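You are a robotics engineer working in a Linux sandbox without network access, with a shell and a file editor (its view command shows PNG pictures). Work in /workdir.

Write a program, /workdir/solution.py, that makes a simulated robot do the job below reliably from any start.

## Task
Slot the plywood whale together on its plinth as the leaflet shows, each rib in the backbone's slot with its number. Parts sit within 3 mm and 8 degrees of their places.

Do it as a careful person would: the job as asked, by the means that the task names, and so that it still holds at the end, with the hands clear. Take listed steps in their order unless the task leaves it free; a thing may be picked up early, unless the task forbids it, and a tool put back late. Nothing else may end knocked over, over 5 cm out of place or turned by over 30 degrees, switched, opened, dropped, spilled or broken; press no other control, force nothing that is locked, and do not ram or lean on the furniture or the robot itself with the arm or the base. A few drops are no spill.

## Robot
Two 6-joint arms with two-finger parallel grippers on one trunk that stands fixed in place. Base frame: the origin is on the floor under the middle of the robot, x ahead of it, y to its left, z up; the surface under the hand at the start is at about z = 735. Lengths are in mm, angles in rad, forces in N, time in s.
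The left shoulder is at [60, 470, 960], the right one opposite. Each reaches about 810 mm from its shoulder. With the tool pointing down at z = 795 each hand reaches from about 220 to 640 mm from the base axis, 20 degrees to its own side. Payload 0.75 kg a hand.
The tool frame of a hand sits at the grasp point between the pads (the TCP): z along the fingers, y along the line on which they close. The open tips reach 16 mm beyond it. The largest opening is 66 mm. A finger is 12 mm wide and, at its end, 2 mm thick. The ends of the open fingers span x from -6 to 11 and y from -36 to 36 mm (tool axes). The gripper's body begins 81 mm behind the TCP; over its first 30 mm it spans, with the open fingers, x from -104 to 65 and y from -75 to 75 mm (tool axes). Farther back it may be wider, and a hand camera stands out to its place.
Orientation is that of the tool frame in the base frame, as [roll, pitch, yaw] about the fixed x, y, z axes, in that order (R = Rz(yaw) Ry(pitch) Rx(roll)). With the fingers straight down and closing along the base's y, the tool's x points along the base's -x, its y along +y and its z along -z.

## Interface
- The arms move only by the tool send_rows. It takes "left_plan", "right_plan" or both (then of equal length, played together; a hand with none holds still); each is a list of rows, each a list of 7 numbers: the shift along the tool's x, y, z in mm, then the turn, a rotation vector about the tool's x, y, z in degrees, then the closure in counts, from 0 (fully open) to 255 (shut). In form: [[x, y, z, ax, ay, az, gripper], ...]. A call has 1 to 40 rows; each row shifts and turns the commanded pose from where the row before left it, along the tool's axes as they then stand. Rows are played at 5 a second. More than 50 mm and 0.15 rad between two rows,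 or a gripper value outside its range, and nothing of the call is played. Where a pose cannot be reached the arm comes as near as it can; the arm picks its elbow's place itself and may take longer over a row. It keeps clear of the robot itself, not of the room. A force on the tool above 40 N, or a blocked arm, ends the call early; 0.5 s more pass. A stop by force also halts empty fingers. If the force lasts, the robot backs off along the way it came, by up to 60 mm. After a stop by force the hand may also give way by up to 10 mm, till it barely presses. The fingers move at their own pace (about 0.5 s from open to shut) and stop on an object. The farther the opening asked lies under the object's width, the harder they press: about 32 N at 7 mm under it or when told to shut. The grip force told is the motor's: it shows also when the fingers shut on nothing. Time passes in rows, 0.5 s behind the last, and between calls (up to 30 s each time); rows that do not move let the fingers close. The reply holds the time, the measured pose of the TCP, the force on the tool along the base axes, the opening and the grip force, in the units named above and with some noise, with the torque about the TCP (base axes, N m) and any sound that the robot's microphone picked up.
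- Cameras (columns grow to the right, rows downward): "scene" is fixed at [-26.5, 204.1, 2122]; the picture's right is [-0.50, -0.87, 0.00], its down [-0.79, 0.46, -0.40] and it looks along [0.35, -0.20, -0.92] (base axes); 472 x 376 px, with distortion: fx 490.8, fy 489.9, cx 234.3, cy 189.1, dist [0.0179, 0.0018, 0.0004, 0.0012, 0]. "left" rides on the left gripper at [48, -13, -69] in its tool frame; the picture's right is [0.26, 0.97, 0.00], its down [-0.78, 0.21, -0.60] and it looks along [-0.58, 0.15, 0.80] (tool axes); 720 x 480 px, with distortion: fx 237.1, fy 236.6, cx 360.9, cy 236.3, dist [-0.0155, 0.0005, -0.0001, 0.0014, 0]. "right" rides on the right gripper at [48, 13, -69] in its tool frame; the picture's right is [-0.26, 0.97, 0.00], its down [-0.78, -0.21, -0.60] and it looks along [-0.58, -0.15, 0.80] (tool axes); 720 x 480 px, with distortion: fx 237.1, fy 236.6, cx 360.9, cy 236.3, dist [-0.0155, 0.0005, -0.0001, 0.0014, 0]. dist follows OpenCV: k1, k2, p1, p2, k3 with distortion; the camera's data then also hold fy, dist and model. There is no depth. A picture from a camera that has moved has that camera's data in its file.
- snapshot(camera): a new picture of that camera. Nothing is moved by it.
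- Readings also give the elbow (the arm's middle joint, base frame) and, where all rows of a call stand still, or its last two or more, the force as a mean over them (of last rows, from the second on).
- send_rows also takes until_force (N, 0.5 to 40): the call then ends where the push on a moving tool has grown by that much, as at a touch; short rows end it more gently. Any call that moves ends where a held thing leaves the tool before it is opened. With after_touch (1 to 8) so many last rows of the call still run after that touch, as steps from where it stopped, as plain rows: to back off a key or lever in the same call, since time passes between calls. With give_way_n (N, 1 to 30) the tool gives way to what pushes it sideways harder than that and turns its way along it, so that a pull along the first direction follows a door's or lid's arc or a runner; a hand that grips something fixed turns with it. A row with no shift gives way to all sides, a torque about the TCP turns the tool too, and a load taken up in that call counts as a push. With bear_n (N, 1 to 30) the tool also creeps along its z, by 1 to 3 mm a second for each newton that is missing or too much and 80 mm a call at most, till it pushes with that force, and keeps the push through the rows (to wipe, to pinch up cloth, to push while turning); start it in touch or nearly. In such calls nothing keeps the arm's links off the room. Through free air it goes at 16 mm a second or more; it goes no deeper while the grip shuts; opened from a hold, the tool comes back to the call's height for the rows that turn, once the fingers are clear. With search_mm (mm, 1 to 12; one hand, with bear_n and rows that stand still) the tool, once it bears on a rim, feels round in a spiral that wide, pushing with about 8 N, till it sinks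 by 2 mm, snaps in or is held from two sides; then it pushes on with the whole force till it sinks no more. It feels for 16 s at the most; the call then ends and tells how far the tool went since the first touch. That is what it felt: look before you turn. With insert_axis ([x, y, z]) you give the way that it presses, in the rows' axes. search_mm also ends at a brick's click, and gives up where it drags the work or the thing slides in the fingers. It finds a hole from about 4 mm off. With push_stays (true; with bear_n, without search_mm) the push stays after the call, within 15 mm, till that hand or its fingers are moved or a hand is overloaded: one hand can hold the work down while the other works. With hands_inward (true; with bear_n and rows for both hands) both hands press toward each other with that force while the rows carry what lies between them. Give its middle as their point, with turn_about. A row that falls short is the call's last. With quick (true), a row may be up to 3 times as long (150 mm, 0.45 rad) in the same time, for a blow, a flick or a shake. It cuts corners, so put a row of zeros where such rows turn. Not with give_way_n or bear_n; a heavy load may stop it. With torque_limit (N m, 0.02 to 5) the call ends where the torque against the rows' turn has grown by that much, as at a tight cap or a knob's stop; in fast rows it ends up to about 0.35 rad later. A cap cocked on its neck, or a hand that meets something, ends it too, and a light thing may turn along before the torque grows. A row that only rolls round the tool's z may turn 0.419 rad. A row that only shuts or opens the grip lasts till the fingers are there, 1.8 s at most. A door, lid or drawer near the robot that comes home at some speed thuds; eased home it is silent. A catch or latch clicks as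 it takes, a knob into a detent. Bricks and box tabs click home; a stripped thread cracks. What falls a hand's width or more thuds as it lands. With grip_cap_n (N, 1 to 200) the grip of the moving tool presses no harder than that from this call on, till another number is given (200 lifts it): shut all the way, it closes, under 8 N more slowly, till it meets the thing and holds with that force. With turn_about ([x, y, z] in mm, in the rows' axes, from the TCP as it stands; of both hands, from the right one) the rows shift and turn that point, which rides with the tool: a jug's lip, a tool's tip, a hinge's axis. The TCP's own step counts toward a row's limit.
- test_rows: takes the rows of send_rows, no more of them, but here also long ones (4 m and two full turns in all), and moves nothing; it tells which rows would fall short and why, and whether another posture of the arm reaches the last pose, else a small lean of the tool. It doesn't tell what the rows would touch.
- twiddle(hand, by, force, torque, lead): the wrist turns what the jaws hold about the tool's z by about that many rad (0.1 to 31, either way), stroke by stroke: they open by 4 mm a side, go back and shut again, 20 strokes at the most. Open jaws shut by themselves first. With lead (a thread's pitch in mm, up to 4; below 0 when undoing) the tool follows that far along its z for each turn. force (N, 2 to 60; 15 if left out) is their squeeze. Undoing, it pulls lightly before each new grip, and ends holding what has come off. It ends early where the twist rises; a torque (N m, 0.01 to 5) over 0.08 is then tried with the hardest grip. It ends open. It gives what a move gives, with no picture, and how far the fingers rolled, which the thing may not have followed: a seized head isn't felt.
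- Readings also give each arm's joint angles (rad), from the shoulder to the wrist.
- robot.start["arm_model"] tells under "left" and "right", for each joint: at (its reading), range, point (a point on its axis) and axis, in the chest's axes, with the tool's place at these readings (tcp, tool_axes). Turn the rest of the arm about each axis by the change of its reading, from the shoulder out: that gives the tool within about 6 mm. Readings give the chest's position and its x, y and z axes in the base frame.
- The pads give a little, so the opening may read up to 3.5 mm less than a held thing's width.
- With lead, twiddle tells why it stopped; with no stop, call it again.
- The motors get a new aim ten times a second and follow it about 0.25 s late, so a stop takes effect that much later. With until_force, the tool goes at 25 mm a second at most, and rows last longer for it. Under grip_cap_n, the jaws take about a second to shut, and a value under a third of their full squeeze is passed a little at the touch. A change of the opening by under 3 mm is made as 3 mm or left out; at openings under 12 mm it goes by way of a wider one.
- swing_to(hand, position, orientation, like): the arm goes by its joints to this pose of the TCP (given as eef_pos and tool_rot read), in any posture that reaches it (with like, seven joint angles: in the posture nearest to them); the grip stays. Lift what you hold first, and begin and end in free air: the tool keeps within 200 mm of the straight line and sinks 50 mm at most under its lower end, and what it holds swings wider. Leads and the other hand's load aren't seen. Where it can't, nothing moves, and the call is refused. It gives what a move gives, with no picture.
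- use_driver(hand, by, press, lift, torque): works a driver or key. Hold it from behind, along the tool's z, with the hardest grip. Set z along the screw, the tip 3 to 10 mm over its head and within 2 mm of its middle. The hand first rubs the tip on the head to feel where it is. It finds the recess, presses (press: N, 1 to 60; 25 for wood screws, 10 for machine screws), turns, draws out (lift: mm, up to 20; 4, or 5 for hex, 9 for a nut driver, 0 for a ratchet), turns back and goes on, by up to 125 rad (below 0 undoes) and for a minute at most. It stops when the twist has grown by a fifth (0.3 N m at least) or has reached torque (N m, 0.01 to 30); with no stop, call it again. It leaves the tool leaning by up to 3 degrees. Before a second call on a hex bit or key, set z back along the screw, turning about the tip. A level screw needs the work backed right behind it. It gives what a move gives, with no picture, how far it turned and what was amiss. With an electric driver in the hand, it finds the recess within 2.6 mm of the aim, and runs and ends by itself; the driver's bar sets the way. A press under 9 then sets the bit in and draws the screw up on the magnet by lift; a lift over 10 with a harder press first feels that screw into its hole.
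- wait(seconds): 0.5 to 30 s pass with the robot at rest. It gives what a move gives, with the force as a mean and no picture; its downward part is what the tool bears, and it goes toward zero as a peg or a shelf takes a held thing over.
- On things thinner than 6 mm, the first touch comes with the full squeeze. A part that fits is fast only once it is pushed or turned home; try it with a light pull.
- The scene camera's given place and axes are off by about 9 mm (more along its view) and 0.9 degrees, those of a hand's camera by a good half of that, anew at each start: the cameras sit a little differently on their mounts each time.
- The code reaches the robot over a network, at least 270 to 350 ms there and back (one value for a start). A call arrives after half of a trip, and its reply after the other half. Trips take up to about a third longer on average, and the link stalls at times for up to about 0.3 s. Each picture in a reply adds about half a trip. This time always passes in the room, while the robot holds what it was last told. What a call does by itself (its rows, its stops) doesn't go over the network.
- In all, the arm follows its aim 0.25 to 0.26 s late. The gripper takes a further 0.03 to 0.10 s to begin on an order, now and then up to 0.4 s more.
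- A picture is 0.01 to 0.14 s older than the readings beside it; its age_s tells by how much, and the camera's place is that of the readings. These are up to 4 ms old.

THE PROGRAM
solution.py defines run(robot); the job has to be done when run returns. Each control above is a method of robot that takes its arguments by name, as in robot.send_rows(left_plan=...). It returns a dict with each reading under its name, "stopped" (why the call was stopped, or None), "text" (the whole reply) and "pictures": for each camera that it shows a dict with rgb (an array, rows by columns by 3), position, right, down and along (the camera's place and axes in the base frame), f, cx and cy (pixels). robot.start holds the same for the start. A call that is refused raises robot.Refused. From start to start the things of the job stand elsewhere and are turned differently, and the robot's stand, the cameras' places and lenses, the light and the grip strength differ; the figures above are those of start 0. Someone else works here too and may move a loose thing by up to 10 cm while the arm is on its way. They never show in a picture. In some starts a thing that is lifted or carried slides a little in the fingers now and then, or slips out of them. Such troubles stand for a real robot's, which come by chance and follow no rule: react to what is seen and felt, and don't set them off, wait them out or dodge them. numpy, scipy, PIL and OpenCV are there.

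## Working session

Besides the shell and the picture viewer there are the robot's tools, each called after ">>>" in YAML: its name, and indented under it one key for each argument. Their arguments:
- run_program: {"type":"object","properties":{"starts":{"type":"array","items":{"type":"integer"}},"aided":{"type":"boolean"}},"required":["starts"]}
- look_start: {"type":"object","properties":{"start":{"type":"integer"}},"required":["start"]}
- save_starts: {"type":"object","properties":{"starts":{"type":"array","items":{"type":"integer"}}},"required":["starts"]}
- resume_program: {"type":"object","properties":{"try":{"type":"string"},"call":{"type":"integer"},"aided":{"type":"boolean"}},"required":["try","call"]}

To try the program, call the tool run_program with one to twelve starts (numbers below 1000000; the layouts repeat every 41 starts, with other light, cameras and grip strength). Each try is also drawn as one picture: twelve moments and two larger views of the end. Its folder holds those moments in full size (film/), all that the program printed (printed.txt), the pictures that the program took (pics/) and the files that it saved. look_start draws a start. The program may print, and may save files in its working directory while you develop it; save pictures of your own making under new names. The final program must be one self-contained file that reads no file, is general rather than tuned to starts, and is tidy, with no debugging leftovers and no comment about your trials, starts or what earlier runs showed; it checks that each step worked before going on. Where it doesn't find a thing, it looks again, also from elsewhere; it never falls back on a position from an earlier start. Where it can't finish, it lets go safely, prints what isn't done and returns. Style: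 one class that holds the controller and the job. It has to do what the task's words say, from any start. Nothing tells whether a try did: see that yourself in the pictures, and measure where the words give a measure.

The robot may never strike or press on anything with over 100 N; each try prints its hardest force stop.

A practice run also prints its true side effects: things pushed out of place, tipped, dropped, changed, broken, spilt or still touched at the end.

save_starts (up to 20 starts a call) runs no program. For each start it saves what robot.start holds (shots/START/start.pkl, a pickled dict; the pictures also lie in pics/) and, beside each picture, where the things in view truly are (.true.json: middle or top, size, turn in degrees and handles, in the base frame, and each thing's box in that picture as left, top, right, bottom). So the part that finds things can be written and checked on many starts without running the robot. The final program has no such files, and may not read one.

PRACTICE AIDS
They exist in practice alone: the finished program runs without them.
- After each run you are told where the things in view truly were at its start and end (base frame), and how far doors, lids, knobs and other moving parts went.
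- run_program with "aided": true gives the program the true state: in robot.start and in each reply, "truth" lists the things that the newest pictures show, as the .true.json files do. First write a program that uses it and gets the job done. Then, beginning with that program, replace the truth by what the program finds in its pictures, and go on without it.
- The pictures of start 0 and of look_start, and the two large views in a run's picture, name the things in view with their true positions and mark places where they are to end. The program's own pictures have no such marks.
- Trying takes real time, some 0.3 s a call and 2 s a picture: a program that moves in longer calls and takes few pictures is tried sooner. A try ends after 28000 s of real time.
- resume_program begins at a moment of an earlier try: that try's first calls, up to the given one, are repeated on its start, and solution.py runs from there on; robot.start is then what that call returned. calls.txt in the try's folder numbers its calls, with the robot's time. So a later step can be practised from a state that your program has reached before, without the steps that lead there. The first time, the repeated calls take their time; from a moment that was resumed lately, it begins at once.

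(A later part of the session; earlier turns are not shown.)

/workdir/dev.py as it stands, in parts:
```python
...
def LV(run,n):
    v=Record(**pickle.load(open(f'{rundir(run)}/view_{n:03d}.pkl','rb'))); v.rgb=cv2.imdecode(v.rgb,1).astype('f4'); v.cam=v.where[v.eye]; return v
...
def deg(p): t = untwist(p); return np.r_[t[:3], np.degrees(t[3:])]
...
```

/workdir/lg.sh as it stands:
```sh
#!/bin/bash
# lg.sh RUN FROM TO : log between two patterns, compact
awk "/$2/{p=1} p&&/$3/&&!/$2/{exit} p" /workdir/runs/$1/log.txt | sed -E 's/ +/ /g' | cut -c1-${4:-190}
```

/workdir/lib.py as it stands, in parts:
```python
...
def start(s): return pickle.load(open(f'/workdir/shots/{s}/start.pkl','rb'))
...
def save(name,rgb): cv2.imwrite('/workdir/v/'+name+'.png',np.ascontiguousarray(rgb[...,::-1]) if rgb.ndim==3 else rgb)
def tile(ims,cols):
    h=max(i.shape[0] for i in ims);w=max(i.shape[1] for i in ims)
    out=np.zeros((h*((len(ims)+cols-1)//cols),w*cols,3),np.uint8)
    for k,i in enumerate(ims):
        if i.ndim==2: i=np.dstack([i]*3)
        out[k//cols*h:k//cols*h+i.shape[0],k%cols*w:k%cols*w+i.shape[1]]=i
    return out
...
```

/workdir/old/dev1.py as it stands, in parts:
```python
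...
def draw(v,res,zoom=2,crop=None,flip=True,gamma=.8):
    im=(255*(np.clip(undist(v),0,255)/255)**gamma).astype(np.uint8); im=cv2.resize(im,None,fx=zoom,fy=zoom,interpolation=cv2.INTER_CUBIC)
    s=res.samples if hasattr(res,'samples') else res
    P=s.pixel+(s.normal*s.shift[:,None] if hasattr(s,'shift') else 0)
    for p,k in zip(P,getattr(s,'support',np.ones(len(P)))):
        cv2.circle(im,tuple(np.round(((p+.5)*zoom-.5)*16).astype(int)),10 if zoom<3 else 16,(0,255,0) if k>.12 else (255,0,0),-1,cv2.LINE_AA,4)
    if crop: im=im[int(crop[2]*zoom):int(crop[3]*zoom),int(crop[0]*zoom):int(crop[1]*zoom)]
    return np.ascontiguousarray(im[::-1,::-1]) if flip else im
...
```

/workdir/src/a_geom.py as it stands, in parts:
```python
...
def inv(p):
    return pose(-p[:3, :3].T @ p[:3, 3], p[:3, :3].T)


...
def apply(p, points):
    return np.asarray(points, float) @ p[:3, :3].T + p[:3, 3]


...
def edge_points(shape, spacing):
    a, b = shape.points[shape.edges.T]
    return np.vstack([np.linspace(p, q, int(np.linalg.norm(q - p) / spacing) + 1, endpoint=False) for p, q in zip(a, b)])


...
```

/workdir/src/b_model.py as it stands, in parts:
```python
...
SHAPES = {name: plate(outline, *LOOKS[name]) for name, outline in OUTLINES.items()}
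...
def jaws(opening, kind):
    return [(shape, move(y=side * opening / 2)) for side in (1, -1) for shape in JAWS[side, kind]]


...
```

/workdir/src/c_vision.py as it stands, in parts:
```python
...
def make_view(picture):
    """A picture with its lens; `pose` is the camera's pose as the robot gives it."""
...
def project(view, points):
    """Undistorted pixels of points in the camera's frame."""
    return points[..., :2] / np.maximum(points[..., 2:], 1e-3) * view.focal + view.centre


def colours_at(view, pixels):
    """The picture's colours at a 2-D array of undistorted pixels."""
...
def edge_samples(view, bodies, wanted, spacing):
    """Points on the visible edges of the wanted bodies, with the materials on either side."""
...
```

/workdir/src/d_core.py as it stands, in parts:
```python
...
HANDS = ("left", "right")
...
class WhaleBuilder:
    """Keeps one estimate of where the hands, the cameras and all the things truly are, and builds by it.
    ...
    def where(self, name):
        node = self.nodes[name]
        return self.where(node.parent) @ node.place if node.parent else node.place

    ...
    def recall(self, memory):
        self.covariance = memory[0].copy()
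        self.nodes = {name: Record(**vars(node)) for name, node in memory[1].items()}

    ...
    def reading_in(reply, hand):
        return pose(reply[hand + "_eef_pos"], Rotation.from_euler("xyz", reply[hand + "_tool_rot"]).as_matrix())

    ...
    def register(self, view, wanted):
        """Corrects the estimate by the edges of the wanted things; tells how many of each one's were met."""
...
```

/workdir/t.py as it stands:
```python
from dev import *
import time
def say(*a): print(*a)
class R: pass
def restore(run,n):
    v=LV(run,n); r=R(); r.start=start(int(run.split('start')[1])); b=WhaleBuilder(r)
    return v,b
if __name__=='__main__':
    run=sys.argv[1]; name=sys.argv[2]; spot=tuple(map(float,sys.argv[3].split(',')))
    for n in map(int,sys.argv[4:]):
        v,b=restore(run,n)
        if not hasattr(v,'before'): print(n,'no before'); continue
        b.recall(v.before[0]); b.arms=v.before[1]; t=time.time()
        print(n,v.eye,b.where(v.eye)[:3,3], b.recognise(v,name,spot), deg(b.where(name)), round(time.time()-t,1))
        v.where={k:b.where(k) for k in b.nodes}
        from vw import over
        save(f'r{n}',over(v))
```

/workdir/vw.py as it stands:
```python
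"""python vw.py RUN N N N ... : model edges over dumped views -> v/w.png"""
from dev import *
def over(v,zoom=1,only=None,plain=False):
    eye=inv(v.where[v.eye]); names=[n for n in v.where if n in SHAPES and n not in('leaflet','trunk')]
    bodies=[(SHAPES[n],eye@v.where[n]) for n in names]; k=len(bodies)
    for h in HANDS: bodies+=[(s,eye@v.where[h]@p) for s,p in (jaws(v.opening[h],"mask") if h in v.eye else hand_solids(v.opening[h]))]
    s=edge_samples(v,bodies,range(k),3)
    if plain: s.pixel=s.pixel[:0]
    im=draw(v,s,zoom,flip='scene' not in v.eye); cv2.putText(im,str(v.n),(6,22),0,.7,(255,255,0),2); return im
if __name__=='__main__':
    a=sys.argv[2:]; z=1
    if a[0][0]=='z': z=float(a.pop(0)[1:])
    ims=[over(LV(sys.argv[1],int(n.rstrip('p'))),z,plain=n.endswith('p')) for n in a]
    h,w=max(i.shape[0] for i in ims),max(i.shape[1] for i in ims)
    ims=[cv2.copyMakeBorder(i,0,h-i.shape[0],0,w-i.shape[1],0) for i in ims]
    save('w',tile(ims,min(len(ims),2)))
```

View /workdir/v/w.png

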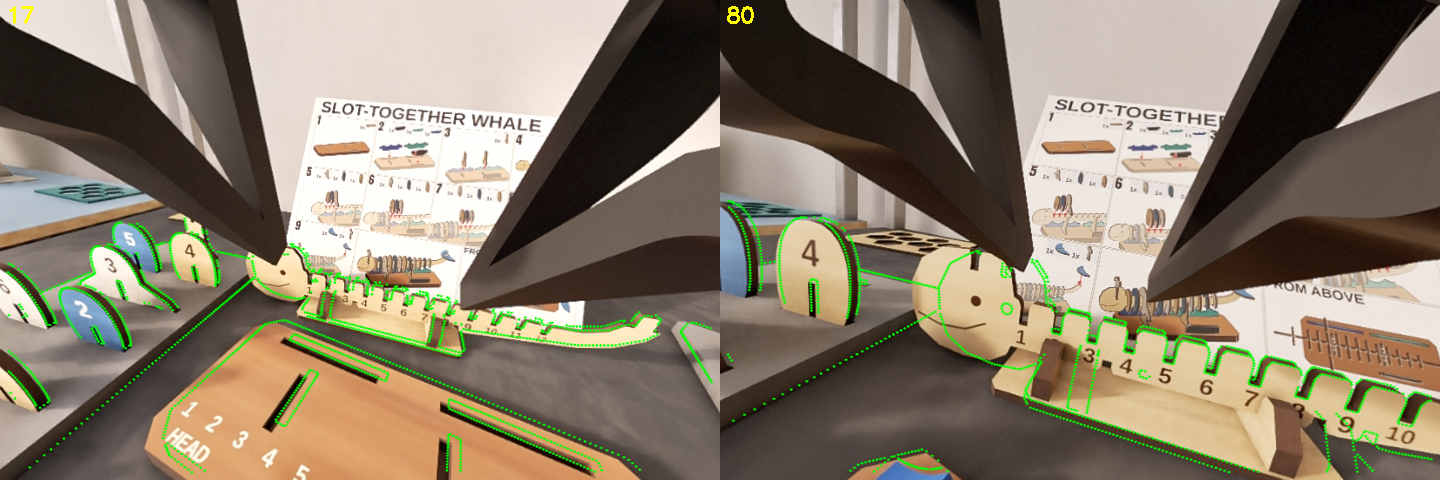

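```bash
cd /workdir && ./lg.sh 029_start17 '===== name plate' '!!' 210 | awk '/> set_in/{p=1} p' | grep -v -E '^ > (advance|travel)' | head -42 | sed -E 's/ sag \[[^]]*\]//; s/\[..\]$//; s/ camera//; s/ op .*//'; grep -E '^=====' runs/029_start17/log.txt | head -8 | sed -E 's/ +/ /g; s/array//g' | cut -c1-230
```

```text
 > set_in right name plate
r t 201.4 at [477.3 22.8 863.4] lag [-2 2 -8 5 13 -4] F [-7.4, -6.6, 1.3]
 reg 25 right plinth:455/455 nameplate:17/57 moved [-1.02 -3.77 0.68 -0.26 0.21 0.12]
 reg 25 right plinth:456/456 nameplate:18/61 moved [-1.02 -3.77 0.68 -0.26 0.21 0.12]
 reg 25 right plinth:455/455 nameplate:17/57 moved [-1.02 -3.77 0.68 -0.26 0.21 0.12]
 in hand [11.38 -0.24 -7.49 0.48 0.89 -0.33]
r t 204.0 at [481.1 19.2 851.9] lag [ -3 -3 -11 6 9 -2] F [0.5, -0.2, 1.5]
r t 205.5 at [480.7 20.3 836.2] lag [ -2 -2 -10 10 9 -6] F [-0.5, -0.6, 1.8]
r t 207.0 at [480.8 20.6 823.6] lag [-1 -2 -9 10 9 -9] F [-0.8, -1.3, 2.8]
r t 208.8 at [480. 20.6 811. ] lag [ -1 -4 -10 6 8 -4] F [1.1, 0.2, 3.0]
 reg 26 right plinth:411/412 nameplate:8/51 moved [-0.01 -0.29 -0.14 0.02 0.01 0.04]
 reg 26 right plinth:411/412 nameplate:8/51 moved [-0.01 -0.29 -0.14 0.02 0.01 0.04]
 reg 26 right plinth:420/421 nameplate:19/42 moved [-0. -0.29 -0.13 0.01 0.01 0.03]
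 in hand [ 9.76 -0.46 -7.98 1.88 -15.9 -2.09]
r t 211.6 at [479.9 23.6 814.1] lag [ 2 7 -16 -3 12 0] F [-5.5, -5.3, 1.7]
r t 213.1 at [480.9 22. 811.8] lag [ -1 8 -27 4 14 -7] F [-0.4, -1.3, 3.7]
r t 214.6 at [481.6 21. 806.5] lag [ 3 3 -33 5 20 -12] F [5.0, 4.0, 5.6]
r t 216.1 at [481.8 21.7 802.1] lag [ 5 -9 -23 3 8 -10] F [1.2, -1.1, 7.5]
r t 217.7 at [481.8 21.6 795.2] lag [ 7 -10 -14 4 6 -7] F [-2.1, -2.6, 6.3]
r t 219.2 at [481.9 22. 791.9] lag [ 8 -5 -22 2 8 -9] F [-7.9, -7.8, 6.7]
 reg 27 right plinth:275/276 nameplate:10/42 moved [ 0.03 0.13 -0.18 0.01 0.02 -0.02]
 reg 27 right plinth:278/279 nameplate:20/37 moved [ 0.03 0.14 -0.17 -0. 0.02 -0.02]
 reg 27 right plinth:279/280 nameplate:25/35 moved [ 0.03 0.15 -0.17 -0. 0.02 -0.02]
 in hand [ 7.43 -0.6 -8.91 1.66 -15.81 -1.89]
 at 16 [-2.05 1.92 2.32 -0.89 0.63 0.21] seat off [0. 0. 0.]
r t 221.6 at [482. 21.7 791.9] lag [ 8 -2 -26 -9 -1 -6] F [4.7, 3.4, 4.9]
r t 223.1 at [480.6 21.4 792.1] lag [ 9 9 -20 -5 -1 -2] F [9.8, 9.2, 2.6]
r t 224.8 at [481.1 22.3 791.7] lag [ 7 -6 -42 -1 16 -8] F [0.0, -2.1, 11.0]
 reg 28 right plinth:276/277 nameplate:18/34 moved [-0.02 -0.01 -0.21 -0.01 0.01 0.01]
 reg 28 right plinth:275/276 nameplate:17/35 moved [-0.02 -0.01 -0.21 -0.01 0.01 0.01]
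 reg 28 right plinth:275/276 nameplate:18/32 moved [-0.02 -0.01 -0.21 -0.01 0.01 0.01]
 in hand [ 7.39 -0.65 -8.74 1.53 -16.11 -1.71]
 at 16 [-2.35 1.41 1.68 -0.22 0.07 0.21] seat off [0. 0. 0.]
r t 227.2 at [480.9 22.2 792. ] lag [ 5 -4 -27 -5 -4 -5] F [-1.2, -1.0, 8.5]
r t 228.8 at [480.9 22.4 791.8] lag [ 5 -11 -40 -2 12 -9] F [3.7, 2.3, 12.6]
r t 230.3 at [481.1 22.5 791.6] lag [ 5 -15 -33 -7 5 0] F [6.9, 4.9, 13.3]
 reg 29 right plinth:276/277 nameplate:18/35 moved [ 0.09 -0.02 -0.16 -0.01 -0.01 0.05]
 reg 29 right plinth:276/277 nameplate:18/35 moved [ 0.09 -0.02 -0.16 -0.01 -0.01 0.05]
 reg 29 right plinth:276/277 nameplate:18/37 moved [ 0.09 -0.02 -0.16 -0.01 -0.01 0.05]
 in hand [ 7.41 -0.71 -8.57 1.44 -16.55 -1.67]
 at 5 [-3.17 1.56 12.72 0.19 0.52 0.25] seat off [0. 0. 0.]
r t 232.5 at [479.5 21.3 792.3] lag [ 7 -6 -26 -9 4 -3] F [-5.7, -4.7, 6.4]
===== name plate [('right', ([ 37.07, 0. , 27.07, -166.3 , -0. , 68.88]), 6.0)]
===== name plate [('right', ([ 27.97, -1.59, 24.78, 176.39, -0.58, -27.84]), 6.0), ('left', ([-16.45, 0. , 29.5 , 155.88, 0. , 90. ]), 6.0), ('right', ([ 37.07, 0. , 27.07, -0. , -135. , -0. ]), 6.0)]
===== name plate [('right', ([ 34.04, 0.71, 17.23, -4.85, -130.21, -1.77]), 6.0), ('left', ([ -3.5 , 0. , 26.06, 0. , 150. , 0. ]), 6.0)]
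===== name plate [('left', ([ -2.53, 0.06, 19.55, 1.48, 148.21, 3.96]), 6.0), ('right', ([ 39.55, 0. , 29.55, -0. , -135. , -0. ]), 6.0)]
===== teal wave [('right', ([ 50.89, 0. , 25.89, -0. , -135. , -0. ]), 6.0)]
===== teal wave [('right', ([ 50.89, 0. , 25.89, -166.3 , -0. , 68.88]), 6.0)]
===== teal wave [('right', ([ 41.18, -0.93, 21.91, 174.94, -0.58, -38.67]), 6.0), ('left', ([-50.89, 0. , 25.89, 0. , 135. , 0. ]), 6.0)]
===== teal wave [('right', ([ 41.88, -1.18, 22.17, 172.49, -1.02, -38.67]), 6.0), ('left', ([-48.41, 0. , 23.41, 0. , 135. , 0. ]), 6.0)]
```

```bash
cd /workdir && ./lg.sh 029_start17 '===== name plate' '> set_in' 210 | grep -E '^( reg| in hand| grip)' | sed -E 's/ camera//; s/ (rib|hind)[a-z0-9]*:[0-9/]*//g'; export OMP_NUM_THREADS=1; python vw.py 029_start17 22 23 24 25
```

```text
 reg 20 right nameplate:60/73 rightrack:91/116 tealwave:66/76 moved [-1.13 1.56 -0.13 0.25 -0.05 -0.13]
 reg 21 right nameplate:31/69 rightrack:90/98 tealwave:68/92 moved [ 0.07 0.01 0.02 0.01 -0. -0.08]
 reg 21 right nameplate:36/69 rightrack:90/98 tealwave:68/92 moved [ 1.09 -0.02 -0.28 -0.44 0.49 -0.45]
 reg 21 right nameplate:38/71 rightrack:90/98 tealwave:68/92 moved [ 3.16 -0.21 1.02 -0.13 0.19 -0.49]
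 reg 22 right nameplate:34/69 rightrack:93/97 tealwave:49/70 moved [ 0.31 0.23 -0.09 -0.02 -0.05 0.01]
 reg 22 right nameplate:40/67 rightrack:92/96 tealwave:49/70 moved [ 1.88 -0.16 -0.23 -0.77 0.53 -0.2 ]
 reg 22 right nameplate:45/73 rightrack:93/97 tealwave:49/70 moved [ 4.43 -0.21 0.62 -0.18 -0.13 -0.33]
 reg 23 right nameplate:28/65 rightrack:97/100 tealwave:46/66 moved [-0.23 -0.29 0.18 0.01 -0.01 -0.02]
 reg 23 right nameplate:31/72 rightrack:97/100 tealwave:45/67 moved [ 0.94 -0.53 0.13 -0.23 1.02 -0.12]
 reg 23 right nameplate:40/69 rightrack:102/113 tealwave:45/67 moved [ 4.08 1.03 -1.62 -0.22 -2.35 -2.42]
 grip miss [ 0.52 -0.21 0.53 0.02 0.53 0.1 ]
 reg 24 right rightrack:171/188 tealwave:73/90 nameplate:4/40 moved [-0.44 3.53 -0.29 0. -0.04 0.26]
 reg 24 right rightrack:171/188 tealwave:72/90 nameplate:10/44 moved [-0.44 3.53 -0.29 0. -0.04 0.26]
 reg 24 right rightrack:169/184 tealwave:71/89 nameplate:17/57 moved [-0.44 3.53 -0.29 0. -0.04 0.26]
 in hand [11.42 -0.21 -7.7 0.47 1.09 -0.23]
```

View /workdir/v/w.png

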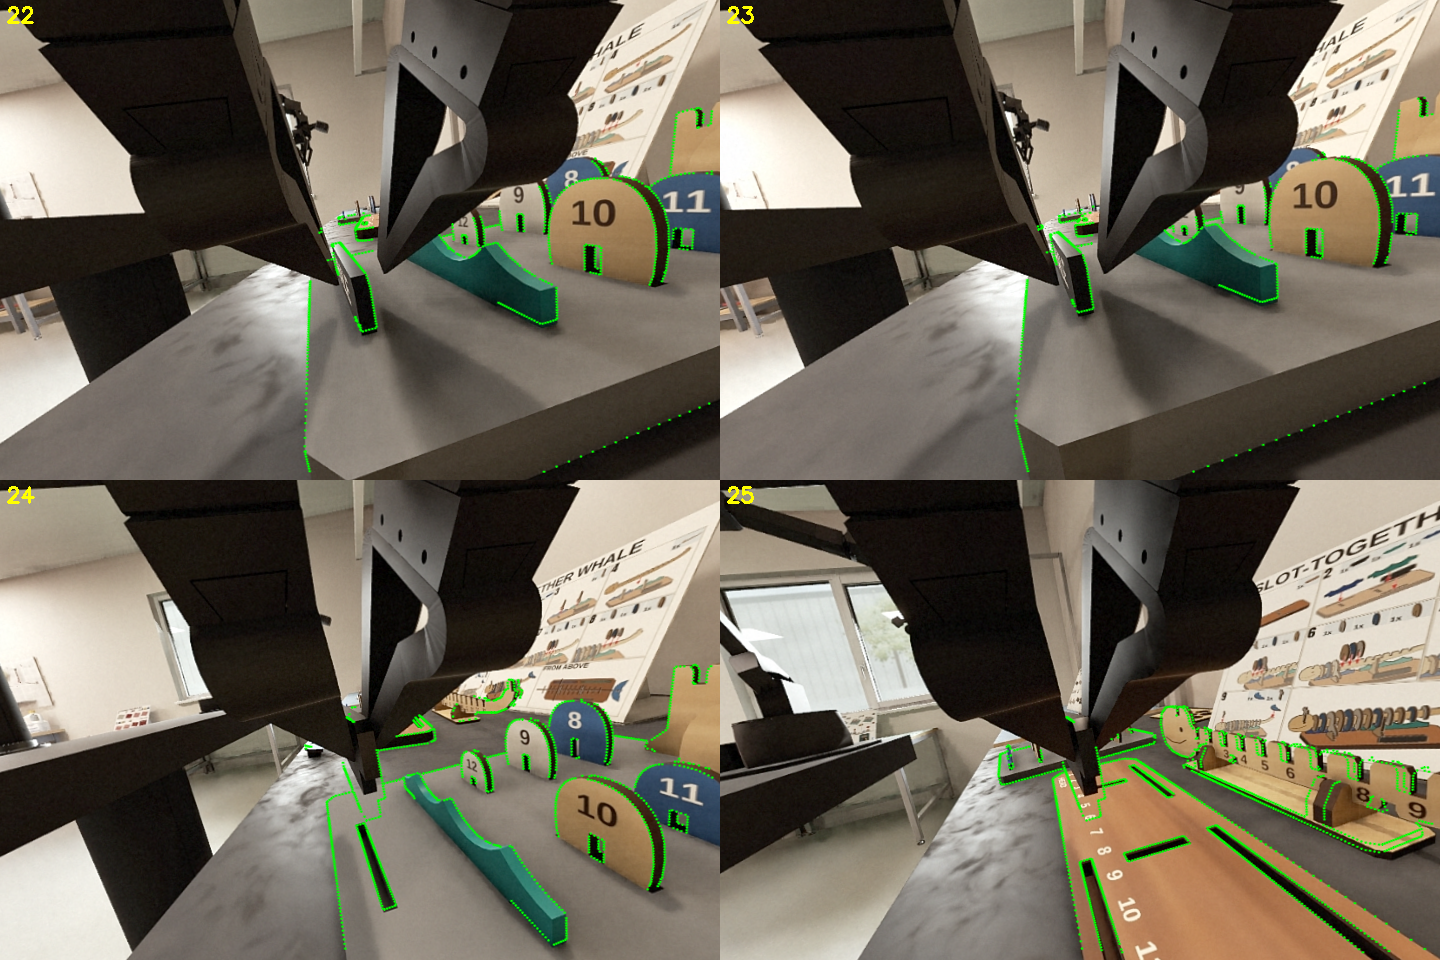

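```bash
cd /workdir && export OMP_NUM_THREADS=1 && cat > zm.py <<'E'
"""python zm.py RUN NAME N... : zoom on a part with all its model edges before (red) and after (green) the look"""
from dev import *
def place_in(mem,name):
    n=mem[1][name]; return (place_in(mem,n.parent) if n.parent else np.eye(4))@n.place
def crop(v,name,Z=4,half=(70,70),extra=()):
    after=inv(v.where[v.eye])@v.where[name]; places=[(after,(0,255,0))]
    if hasattr(v,'before'): places.insert(0,(inv(place_in(v.before[0],v.eye))@place_in(v.before[0],name),(255,0,0)))
    places+=list(extra)
    c=project(v,apply(places[0][0],SHAPES[name].points)); c=(c.min(0)+c.max(0))/2
    x,y=np.meshgrid(np.arange(-half[0]*Z,half[0]*Z)/-Z+c[0],np.arange(-half[1]*Z,half[1]*Z)/-Z+c[1])
    im=np.ascontiguousarray((255*(colours_at(v,np.dstack([x,y]))/255)**.6).astype('u1'))
    for p,col in places:
        px=(project(v,apply(p,edge_points(SHAPES[name],2.5)))-c)*-Z+np.array(half)*Z
        for q in px: cv2.circle(im,tuple(int(round(t)) for t in q),1,col,-1)
    cv2.putText(im,str(v.n),(6,22),0,.7,(255,255,0),2); return im
if __name__=='__main__':
    save('w',tile([crop(LV(sys.argv[1],int(n)),sys.argv[2],half=(55,70)) for n in sys.argv[3:]],3))
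E
python zm.py 029_start17 'name plate' 23 24 25
```

```text
(no output)
```

View /workdir/v/w.png

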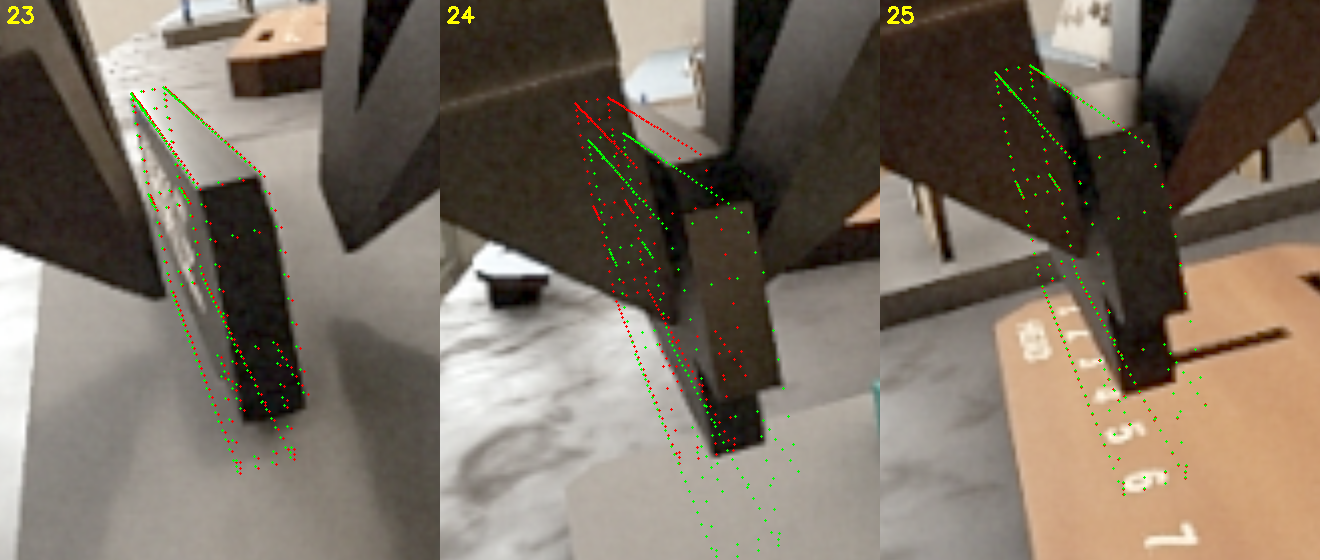

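```bash
cd /workdir && cat > ih.sh <<'E'
#!/bin/bash
# in-hand x,z,ry per look, one line per attempt
awk '/^=====/{printf "\n%s %s:", $2,$3} /> hand_over/{printf " HO"} /> set_in/{printf " SET"} /in hand/{s=$0; gsub(/[\[\]]/," ",s); split(s,a," "); t=sprintf("%.0f,%.0f,%.0f",a[3],a[5],a[7]); gsub(/-0/,"0",t); if(t!=last)printf " %s",t; else printf "."; last=t} /!! TROUBLE/{printf " !!"} END{print ""}' /workdir/runs/$1/log.txt | cut -c1-${2:-230}
E
chmod +x ih.sh; ./ih.sh 029_start17; ./ih.sh 029_start12;  ./ih.sh 029_start0 | head -8
```

```text
name plate: 11,-8,1 SET 11,-7,1 10,-8,-16 7,-9,-16. 7,-9,-17 8,-9,-17 7,-7,-19 8,-9,-15 6,-9,-17 6,-9,-16 9,-9,-21 8,-8,-22 8,-7,-22 8,-7,-23. 8,-7,-22. 8,-7,-23 6,-8,-18 8,-5,-27. !!
name plate: HO 8,-4,-29 2,-2,0 HO. 7,-10,2 SET 8,-10,-3 9,-11,-3 10,-12,-4 9,-12,-5 8,-12,-5. 7,-11,-7 8,-11,-7 5,-12,-5 4,-12,-4 4,-12,-3 8,-10,-7 8,-9,-6 8,-10,-7 7,-10,-6 6,-9,-5 7,-8,-6.. 6,-9,-5. !!
name plate: HO 9,-7,-15 -1,-7,-6 SET. -1,-6,-7... -1,-6,-5. 0,-5,-3 -1,-6,-1 -1,-7,0 -2,-5,-1... -2,-6,0 -2,-5,1.. -2,-6,1 -3,-6,2 !!
name plate: HO -3,-7,2 10,-12,-7 SET 8,-10,-6. 7,-9,-5 6,-9,-3 5,-9,-2.. 4,-8,-2 4,-8,-1. 4,-8,-2 4,-7,-2. 3,-7,-1 3,-7,-2 3,-6,-3.
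teal wave: !!
teal wave: 5,-11,-4 SET.... 5,-11,-5 5,-10,-6 5,-10,-7 5,-11,-7.. 6,-10,-8. 6,-10,-9. 6,-8,-7 6,-7,-10 7,-7,-11 7,-7,-12 7,-7,-13 7,-7,-14 7,-6,-14.. 7,-8,-20 !!
teal wave: HO 7,-8,-21 !!
teal wave: HO 6,-7,-19 0,1,2 SET 0,1,1 0,1,2. 0,1,1 1,1,0 1,0,-1
blue wave: -1,-1,-1 SET 0,-1,-1....
front leg: 0,-1,1 SET 0,0,1....
hind leg: !!
hind leg: 1,1,1 HO 5,7,0 0,0,0 HO. 0,-1,0 SET 1,-2,0 1,-1,0...
backbone [('left',: 0,0,0 SET.....
rib 1: 1,1,0 SET.......
rib 2:. SET.......
rib 3: 0,0,0 SET.......
rib 4:. SET..... 0,0,-1 0,0,0
rib 5: 0,1,0 SET 0,1,1 0,2,1. 0,3,1. 1,3,0.
rib 6: 0,-1,0 SET.. 0,-1,-1... 1,-1,-1
rib 7: 1,0,0 HO. 0,-1,0 HO. 4,-5,-13 HO 4,-3,-11 1,0,6 SET 0,0,8.. -1,0,9. -1,1,9.
rib 8: 1,0,0 HO. 0,0,0 HO. 5,-2,-6 HO 4,-1,-5 !!
rib 8: HO 2,0,-2 1,1,0 SET 0,4,-2.... 0,4,-3.
rib 9: 4,-4,-6 HO 3,-3,-6 -2,1,0 SET.. -2,1,1... -2,1,2
rib 10: 2,-3,-2 HO 1,-1,-2 !!
rib 10: HO 0,0,0 -2,2,-3 SET -2,3,-3. -2,3,-2. -2,3,-1 -3,3,-1 -3,4,-1
rib 11: 1,0,1 SET 1,0,0......
rib 12: !!
rib 12: !!
rib 12: !!
rib 12: !!
rib 12: !!
rib 12: !!

name plate: 1,0,1 SET. 1,0,2 1,0,1. 1,0,2. 1,-1,2.. 2,-3,3 2,-3,2. 4,-6,3. 4,-8,3 5,-8,4.... 2,-16,-2 !!
name plate: HO. !!
name plate: HO -5,-8,2 !! !! !! !!

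name plate: 0,-1,0 SET. 0,0,1 0,2,2 0,2,0.
teal wave: 0,0,0 SET... 0,0,1.
blue wave: 0,0,0 SET.....
front leg: 0,0,-1 SET.....
hind leg: 0,-1,0 SET -1,-1,0.. 0,-1,1.
backbone [('right',: 1,0,0 SET.....
rib 1: -1,0,0 SET.......
```

```bash
cd /workdir && grep -E 'reg [0-3] ' runs/029_start17/log.txt | sed -E 's/ +/ /g'; ./lg.sh 029_start17 '===== name plate' '> set_in' 210 | grep -v -E '^ > (advance|travel)' | tail -n 21 | sed -E 's/ sag \[[^]]*\]//; s/\[..\]$//; s/ camera//;  s/ (rib|hind)[a-z0-9]*:[0-9/]*//g' | grep -v reg; export OMP_NUM_THREADS=1; cat > cm.py <<'E'
"""camera mount corrections over a run"""
from dev import *
run=sys.argv[1]
for n in map(int,sys.argv[2:]):
    v=LV(run,n); st=start(int(run.split('start')[1]))
    print(n,*[deg(inv(v.where[h])@v.where[h+' camera']@inv(inv(WhaleBuilder.reading_in(st,h))@make_view(st['pictures'][h]).pose)) for h in HANDS])
E
python cm.py 029_start17 4 19 23 100 300 500; python cm.py 029_start0 4 19 250
```

```text
 reg 0 left camera left:186/189 moved [11.81 -5.03 -6.83 -0.32 0.19 0.36]
 reg 1 left camera left:139/152 moved [-0.02 -0.05 0.03 -0.13 -0.01 -0.06]
 reg 2 right camera right:143/146 moved [-7.05 1.24 4.63 0.02 0.04 1.06]
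 reg 3 right camera right:43/113 moved [ 0.14 -0.24 -0.5 -0.64 -0.05 -0.47]
r t 176.7 at [ 466.7 -358.2 782.9] lag [-5 -4 7 -9 6 3] F [-4.9, -0.8, 3.7] op 20.5 
r t 178.2 at [ 467.7 -358.6 778.7] lag [ -4 -2 4 -11 7 5] F [-2.4, -0.1, 2.3] op 20.5 
r t 180.6 at [ 468.8 -358.8 776.4] lag [-4 -1 -1 -9 5 -2] F [-5.9, 0.3, 3.0] op 20.5 
r t 182.2 at [ 468.5 -358.7 775.3] lag [ -4 -7 0 -12 2 1] F [-0.2, -0.6, 2.9] op 20.5 
r t 183.8 at [ 467.9 -358.7 772.9] lag [ -4 -4 4 -11 4 0] F [-5.5, -0.1, 3.2] op 20.5 
 grip miss [ 0.52 -0.21 0.53 0.02 0.53 0.1 ]
r t 185.6 at [ 467.9 -358.6 772.9] lag [ -4 -2 1 -10 7 0] F [-4.5, 0.1, 2.6] op 4.8 
 > back_off right 20.5 50
r t 187.2 at [ 468. -358.6 773.1] lag [ -3 10 2 -15 3 5] F [2.9, -1.0, -1.9] op 4.8 
r t 188.8 at [ 468.2 -358.6 779.1] lag [ -4 22 0 -12 1 1] F [5.9, -1.6, -5.6] op 4.8 
r t 190.3 at [ 468.4 -358.3 781.6] lag [ -5 26 -1 -13 -2 8] F [3.6, -0.2, -7.0] op 4.8 
r t 191.8 at [ 467.6 -358.5 787.4] lag [ -4 26 2 -17 -1 5] F [2.0, 0.2, -5.1] op 4.8 
r t 193.4 at [ 468.6 -358.7 793. ] lag [ -4 26 -3 -13 2 2] F [4.6, 0.5, -5.3] op 4.8 
r t 195.5 at [ 468.9 -359.2 843.8] lag [ -4 21 0 -10 -5 -1] F [3.9, -0.5, -5.6] op 4.8 
 in hand [11.42 -0.21 -7.7 0.47 1.09 -0.23]
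4 [-11.78   5.09   6.81   0.46  -0.18  -0.3 ] [ 6.9  -1.04 -4.14  0.62  0.01 -0.59]
19 [-11.78   5.09   6.8    0.46  -0.17  -0.3 ] [ 6.98 -1.03 -4.33  0.54 -0.   -0.63]
23 [-11.78   5.09   6.8    0.46  -0.17  -0.3 ] [ 6.98 -1.03 -4.34  0.54 -0.   -0.62]
100 [-11.79   5.08   6.82   0.42  -0.19  -0.33] [ 6.95 -0.98 -4.3   0.66  0.02 -0.54]
300 [-11.77   5.08   6.77   0.41  -0.19  -0.34] [ 6.97 -0.8  -4.39  0.7   0.01 -0.38]
4 [ 5.13 -3.81 -0.3  -0.33  0.17  0.26] [ 3.71 -0.73  0.99  0.19 -0.21 -0.14]
19 [ 5.13 -3.81 -0.31 -0.33  0.17  0.26] [ 3.72 -0.72  0.97  0.2  -0.21 -0.14]
250 [ 5.15 -3.8  -0.34 -0.33  0.17  0.28] [ 3.72 -0.72  0.97  0.18 -0.22 -0.16]Traceback (most recent call last):
  File "/workdir/cm.py", line 5, in <module>
    v=LV(run,n); st=start(int(run.split('start')[1]))
  File "/workdir/dev.py", line 8, in LV
    v=Record(**pickle.load(open(f'{rundir(run)}/view_{n:03d}.pkl','rb'))); v.rgb=cv2.imdecode(v.rgb,1).astype('f4'); v.cam=v.where[v.eye]; return v
                           ~~~~^^^^^^^^^^^^^^^^^^^^^^^^^^^^^^^^^^^^^^^^
FileNotFoundError: [Errno 2] No such file or directory: '/workdir/runs/029_start17/view_500.pkl'
```

```bash
cd /workdir && export OMP_NUM_THREADS=1 && grep -h -E 'reg [0-3] ' runs/02[79]_*/log.txt | awk '{printf "%s ", $5} NR%4==0{print ""}'; cat > fv.py <<'E'
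from dev import *
def fover(v):
    h=v.eye.split()[0]; eye=inv(v.where[v.eye])
    bodies=[(s,eye@v.where[h]@p) for s,p in jaws(v.opening[h],"shown")]
    s=edge_samples(v,bodies,range(4),3); im=draw(v,s,1,flip=True); cv2.putText(im,str(v.n),(6,22),0,.7,(255,255,0),2); return im
if __name__=='__main__': save('w',tile([fover(LV(sys.argv[1],int(n))) for n in sys.argv[2:]],2))
E
python fv.py 029_start17 2 3
```

```text
left:165/166 left:122/123 right:144/145 right:105/105 
left:154/155 left:109/109 right:142/143 right:116/117 
left:193/194 left:145/146 right:159/159 right:123/123 
left:191/193 left:133/149 right:170/171 right:135/184 
left:160/161 left:101/107 right:131/132 right:115/115 
left:170/170 left:112/113 right:153/153 right:122/122 
left:160/160 left:118/118 right:148/148 right:115/115 
left:166/166 left:121/122 right:144/145 right:103/103 
left:186/189 left:139/152 right:143/146 right:43/113 
left:192/194 left:145/146 right:158/158 right:123/123 
left:160/161 left:101/107 right:131/132 right:116/116 
left:169/169 left:113/114 right:153/153 right:122/122 
```

View /workdir/v/w.png

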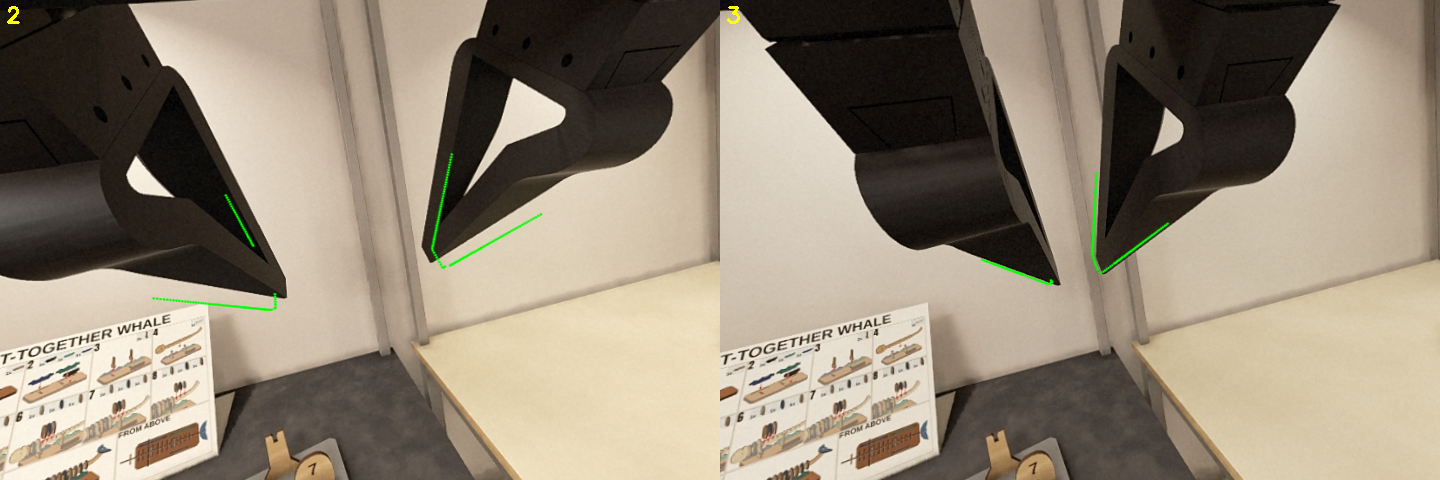

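```bash
cd /workdir && export OMP_NUM_THREADS=1 && cat > t4.py <<'E'
from t import *
from fv import fover
def setup(run,n):
    v,b=restore(run,n); b.recall(v.before[0]); b.arms=v.before[1]; return b
def mount(b,h,run):
    st=start(int(run.split('start')[1])); return deg(inv(inv(WhaleBuilder.reading_in(st,h))@make_view(st['pictures'][h]).pose)@b.nodes[h+' camera'].place)
if __name__=='__main__':
  import __main__
  def LB(run,n):
    v=LV(run,n); return v
  for run,h,ns in (('029_start17','right',(2,3)),('029_start17','left',(0,1)),('027_start4','right',(2,3)),('027_start4','left',(0,1)),('029_start0','right',(2,3))):
    ims=[]
    for order in (ns,ns[::-1]):
        r=R(); r.start=start(int(run.split('start')[1])); b=WhaleBuilder(r); out=[]
        for n in order:
            v=LV(run,n); b.arms[h].opening=v.opening[h]; s=b.register(v,[h]); sp=b.nodes[h+' camera'].span
            sd=np.sqrt(np.diag(b.covariance[sp,sp])); print(run,h,n,v.opening[h],s.hit.sum(),len(s.hit),mount(b,h,run),'sd',np.r_[sd[:3],np.degrees(sd[3:])])
            v.where={k:b.where(k) for k in b.nodes}; ims.append(fover(v)[120:340,200:560])
    if run=='029_start17' and h=='right': save('w',tile([cv2.resize(i,None,fx=2,fy=2) for i in ims],2))
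E
python t4.py
```

```text
029_start17 right 2 65.9 143 146 [-4.04 -2.46 -7.55 -0.03  0.65 -0.84] sd [0.7  0.4  0.31 0.25 0.39 0.11]
029_start17 right 3 19.5 43 113 [-2.56 -2.89 -7.14 -0.15 -0.13 -0.83] sd [0.49 0.32 0.28 0.22 0.28 0.1 ]
029_start17 right 3 19.5 100 104 [ -0.96  -1.19 -13.65  -0.05   0.04   0.16] sd [0.81 0.7  2.13 0.31 0.44 0.31]
029_start17 right 2 65.9 124 124 [ -1.09  -0.76 -15.25  -0.     0.21   0.32] sd [0.46 0.36 0.34 0.23 0.25 0.1 ]
029_start17 left 0 65.9 186 189 [ 1.98  6.   13.04 -0.1  -0.08 -0.5 ] sd [0.41 0.25 0.17 0.19 0.26 0.08]
029_start17 left 1 19.5 139 152 [ 2.21  6.07 13.02 -0.05 -0.21 -0.53] sd [0.26 0.2  0.13 0.16 0.17 0.07]
029_start17 left 1 19.5 140 160 [ 1.93  6.08 13.07 -0.02  0.01 -0.57] sd [0.52 0.31 0.25 0.24 0.38 0.16]
029_start17 left 0 65.9 184 187 [ 2.2   6.07 13.08 -0.04 -0.2  -0.53] sd [0.25 0.2  0.12 0.16 0.17 0.07]
027_start4 right 2 66.0 170 171 [-0.08  1.56 14.53 -0.12  0.18  0.32] sd [0.41 0.25 0.17 0.19 0.27 0.08]
027_start4 right 3 19.5 135 151 [-0.43  1.67 14.47 -0.05  0.38  0.34] sd [0.24 0.17 0.11 0.15 0.16 0.06]
027_start4 right 3 19.5 129 129 [ 0.12  2.2  12.72  0.01  0.05  0.49] sd [0.65 0.62 1.85 0.23 0.41 0.23]
027_start4 right 2 66.0 169 170 [-0.42  1.7  14.48 -0.02  0.36  0.33] sd [0.29 0.19 0.15 0.15 0.2  0.07]
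027_start4 left 0 66.0 191 193 [-2.88 -1.6  10.61  0.08  0.17  0.07] sd [0.42 0.24 0.19 0.18 0.27 0.07]
027_start4 left 1 19.8 132 132 [-2.84 -1.64 10.6   0.08  0.16  0.06] sd [0.26 0.18 0.15 0.14 0.17 0.06]
027_start4 left 1 19.8 128 128 [-2.76 -1.26  9.12  0.12  0.04  0.08] sd [0.61 0.36 0.83 0.23 0.41 0.18]
027_start4 left 0 66.0 189 191 [-2.83 -1.62 10.6   0.1   0.16  0.06] sd [0.28 0.18 0.15 0.15 0.19 0.06]
029_start0 right 2 65.9 148 148 [-1.53 -3.59 -1.27 -0.21 -0.06 -0.2 ] sd [0.63 0.36 0.27 0.24 0.35 0.09]
029_start0 right 3 19.5 115 115 [-1.62 -3.69 -1.24 -0.25 -0.02 -0.19] sd [0.38 0.27 0.23 0.19 0.22 0.08]
029_start0 right 3 19.5 112 112 [-1.43 -3.33 -2.62 -0.16 -0.11 -0.06] sd [0.74 0.53 1.55 0.28 0.44 0.27]
029_start0 right 2 65.9 151 151 [-1.63 -3.69 -1.24 -0.25 -0.02 -0.2 ] sd [0.4  0.28 0.23 0.19 0.24 0.08]
```

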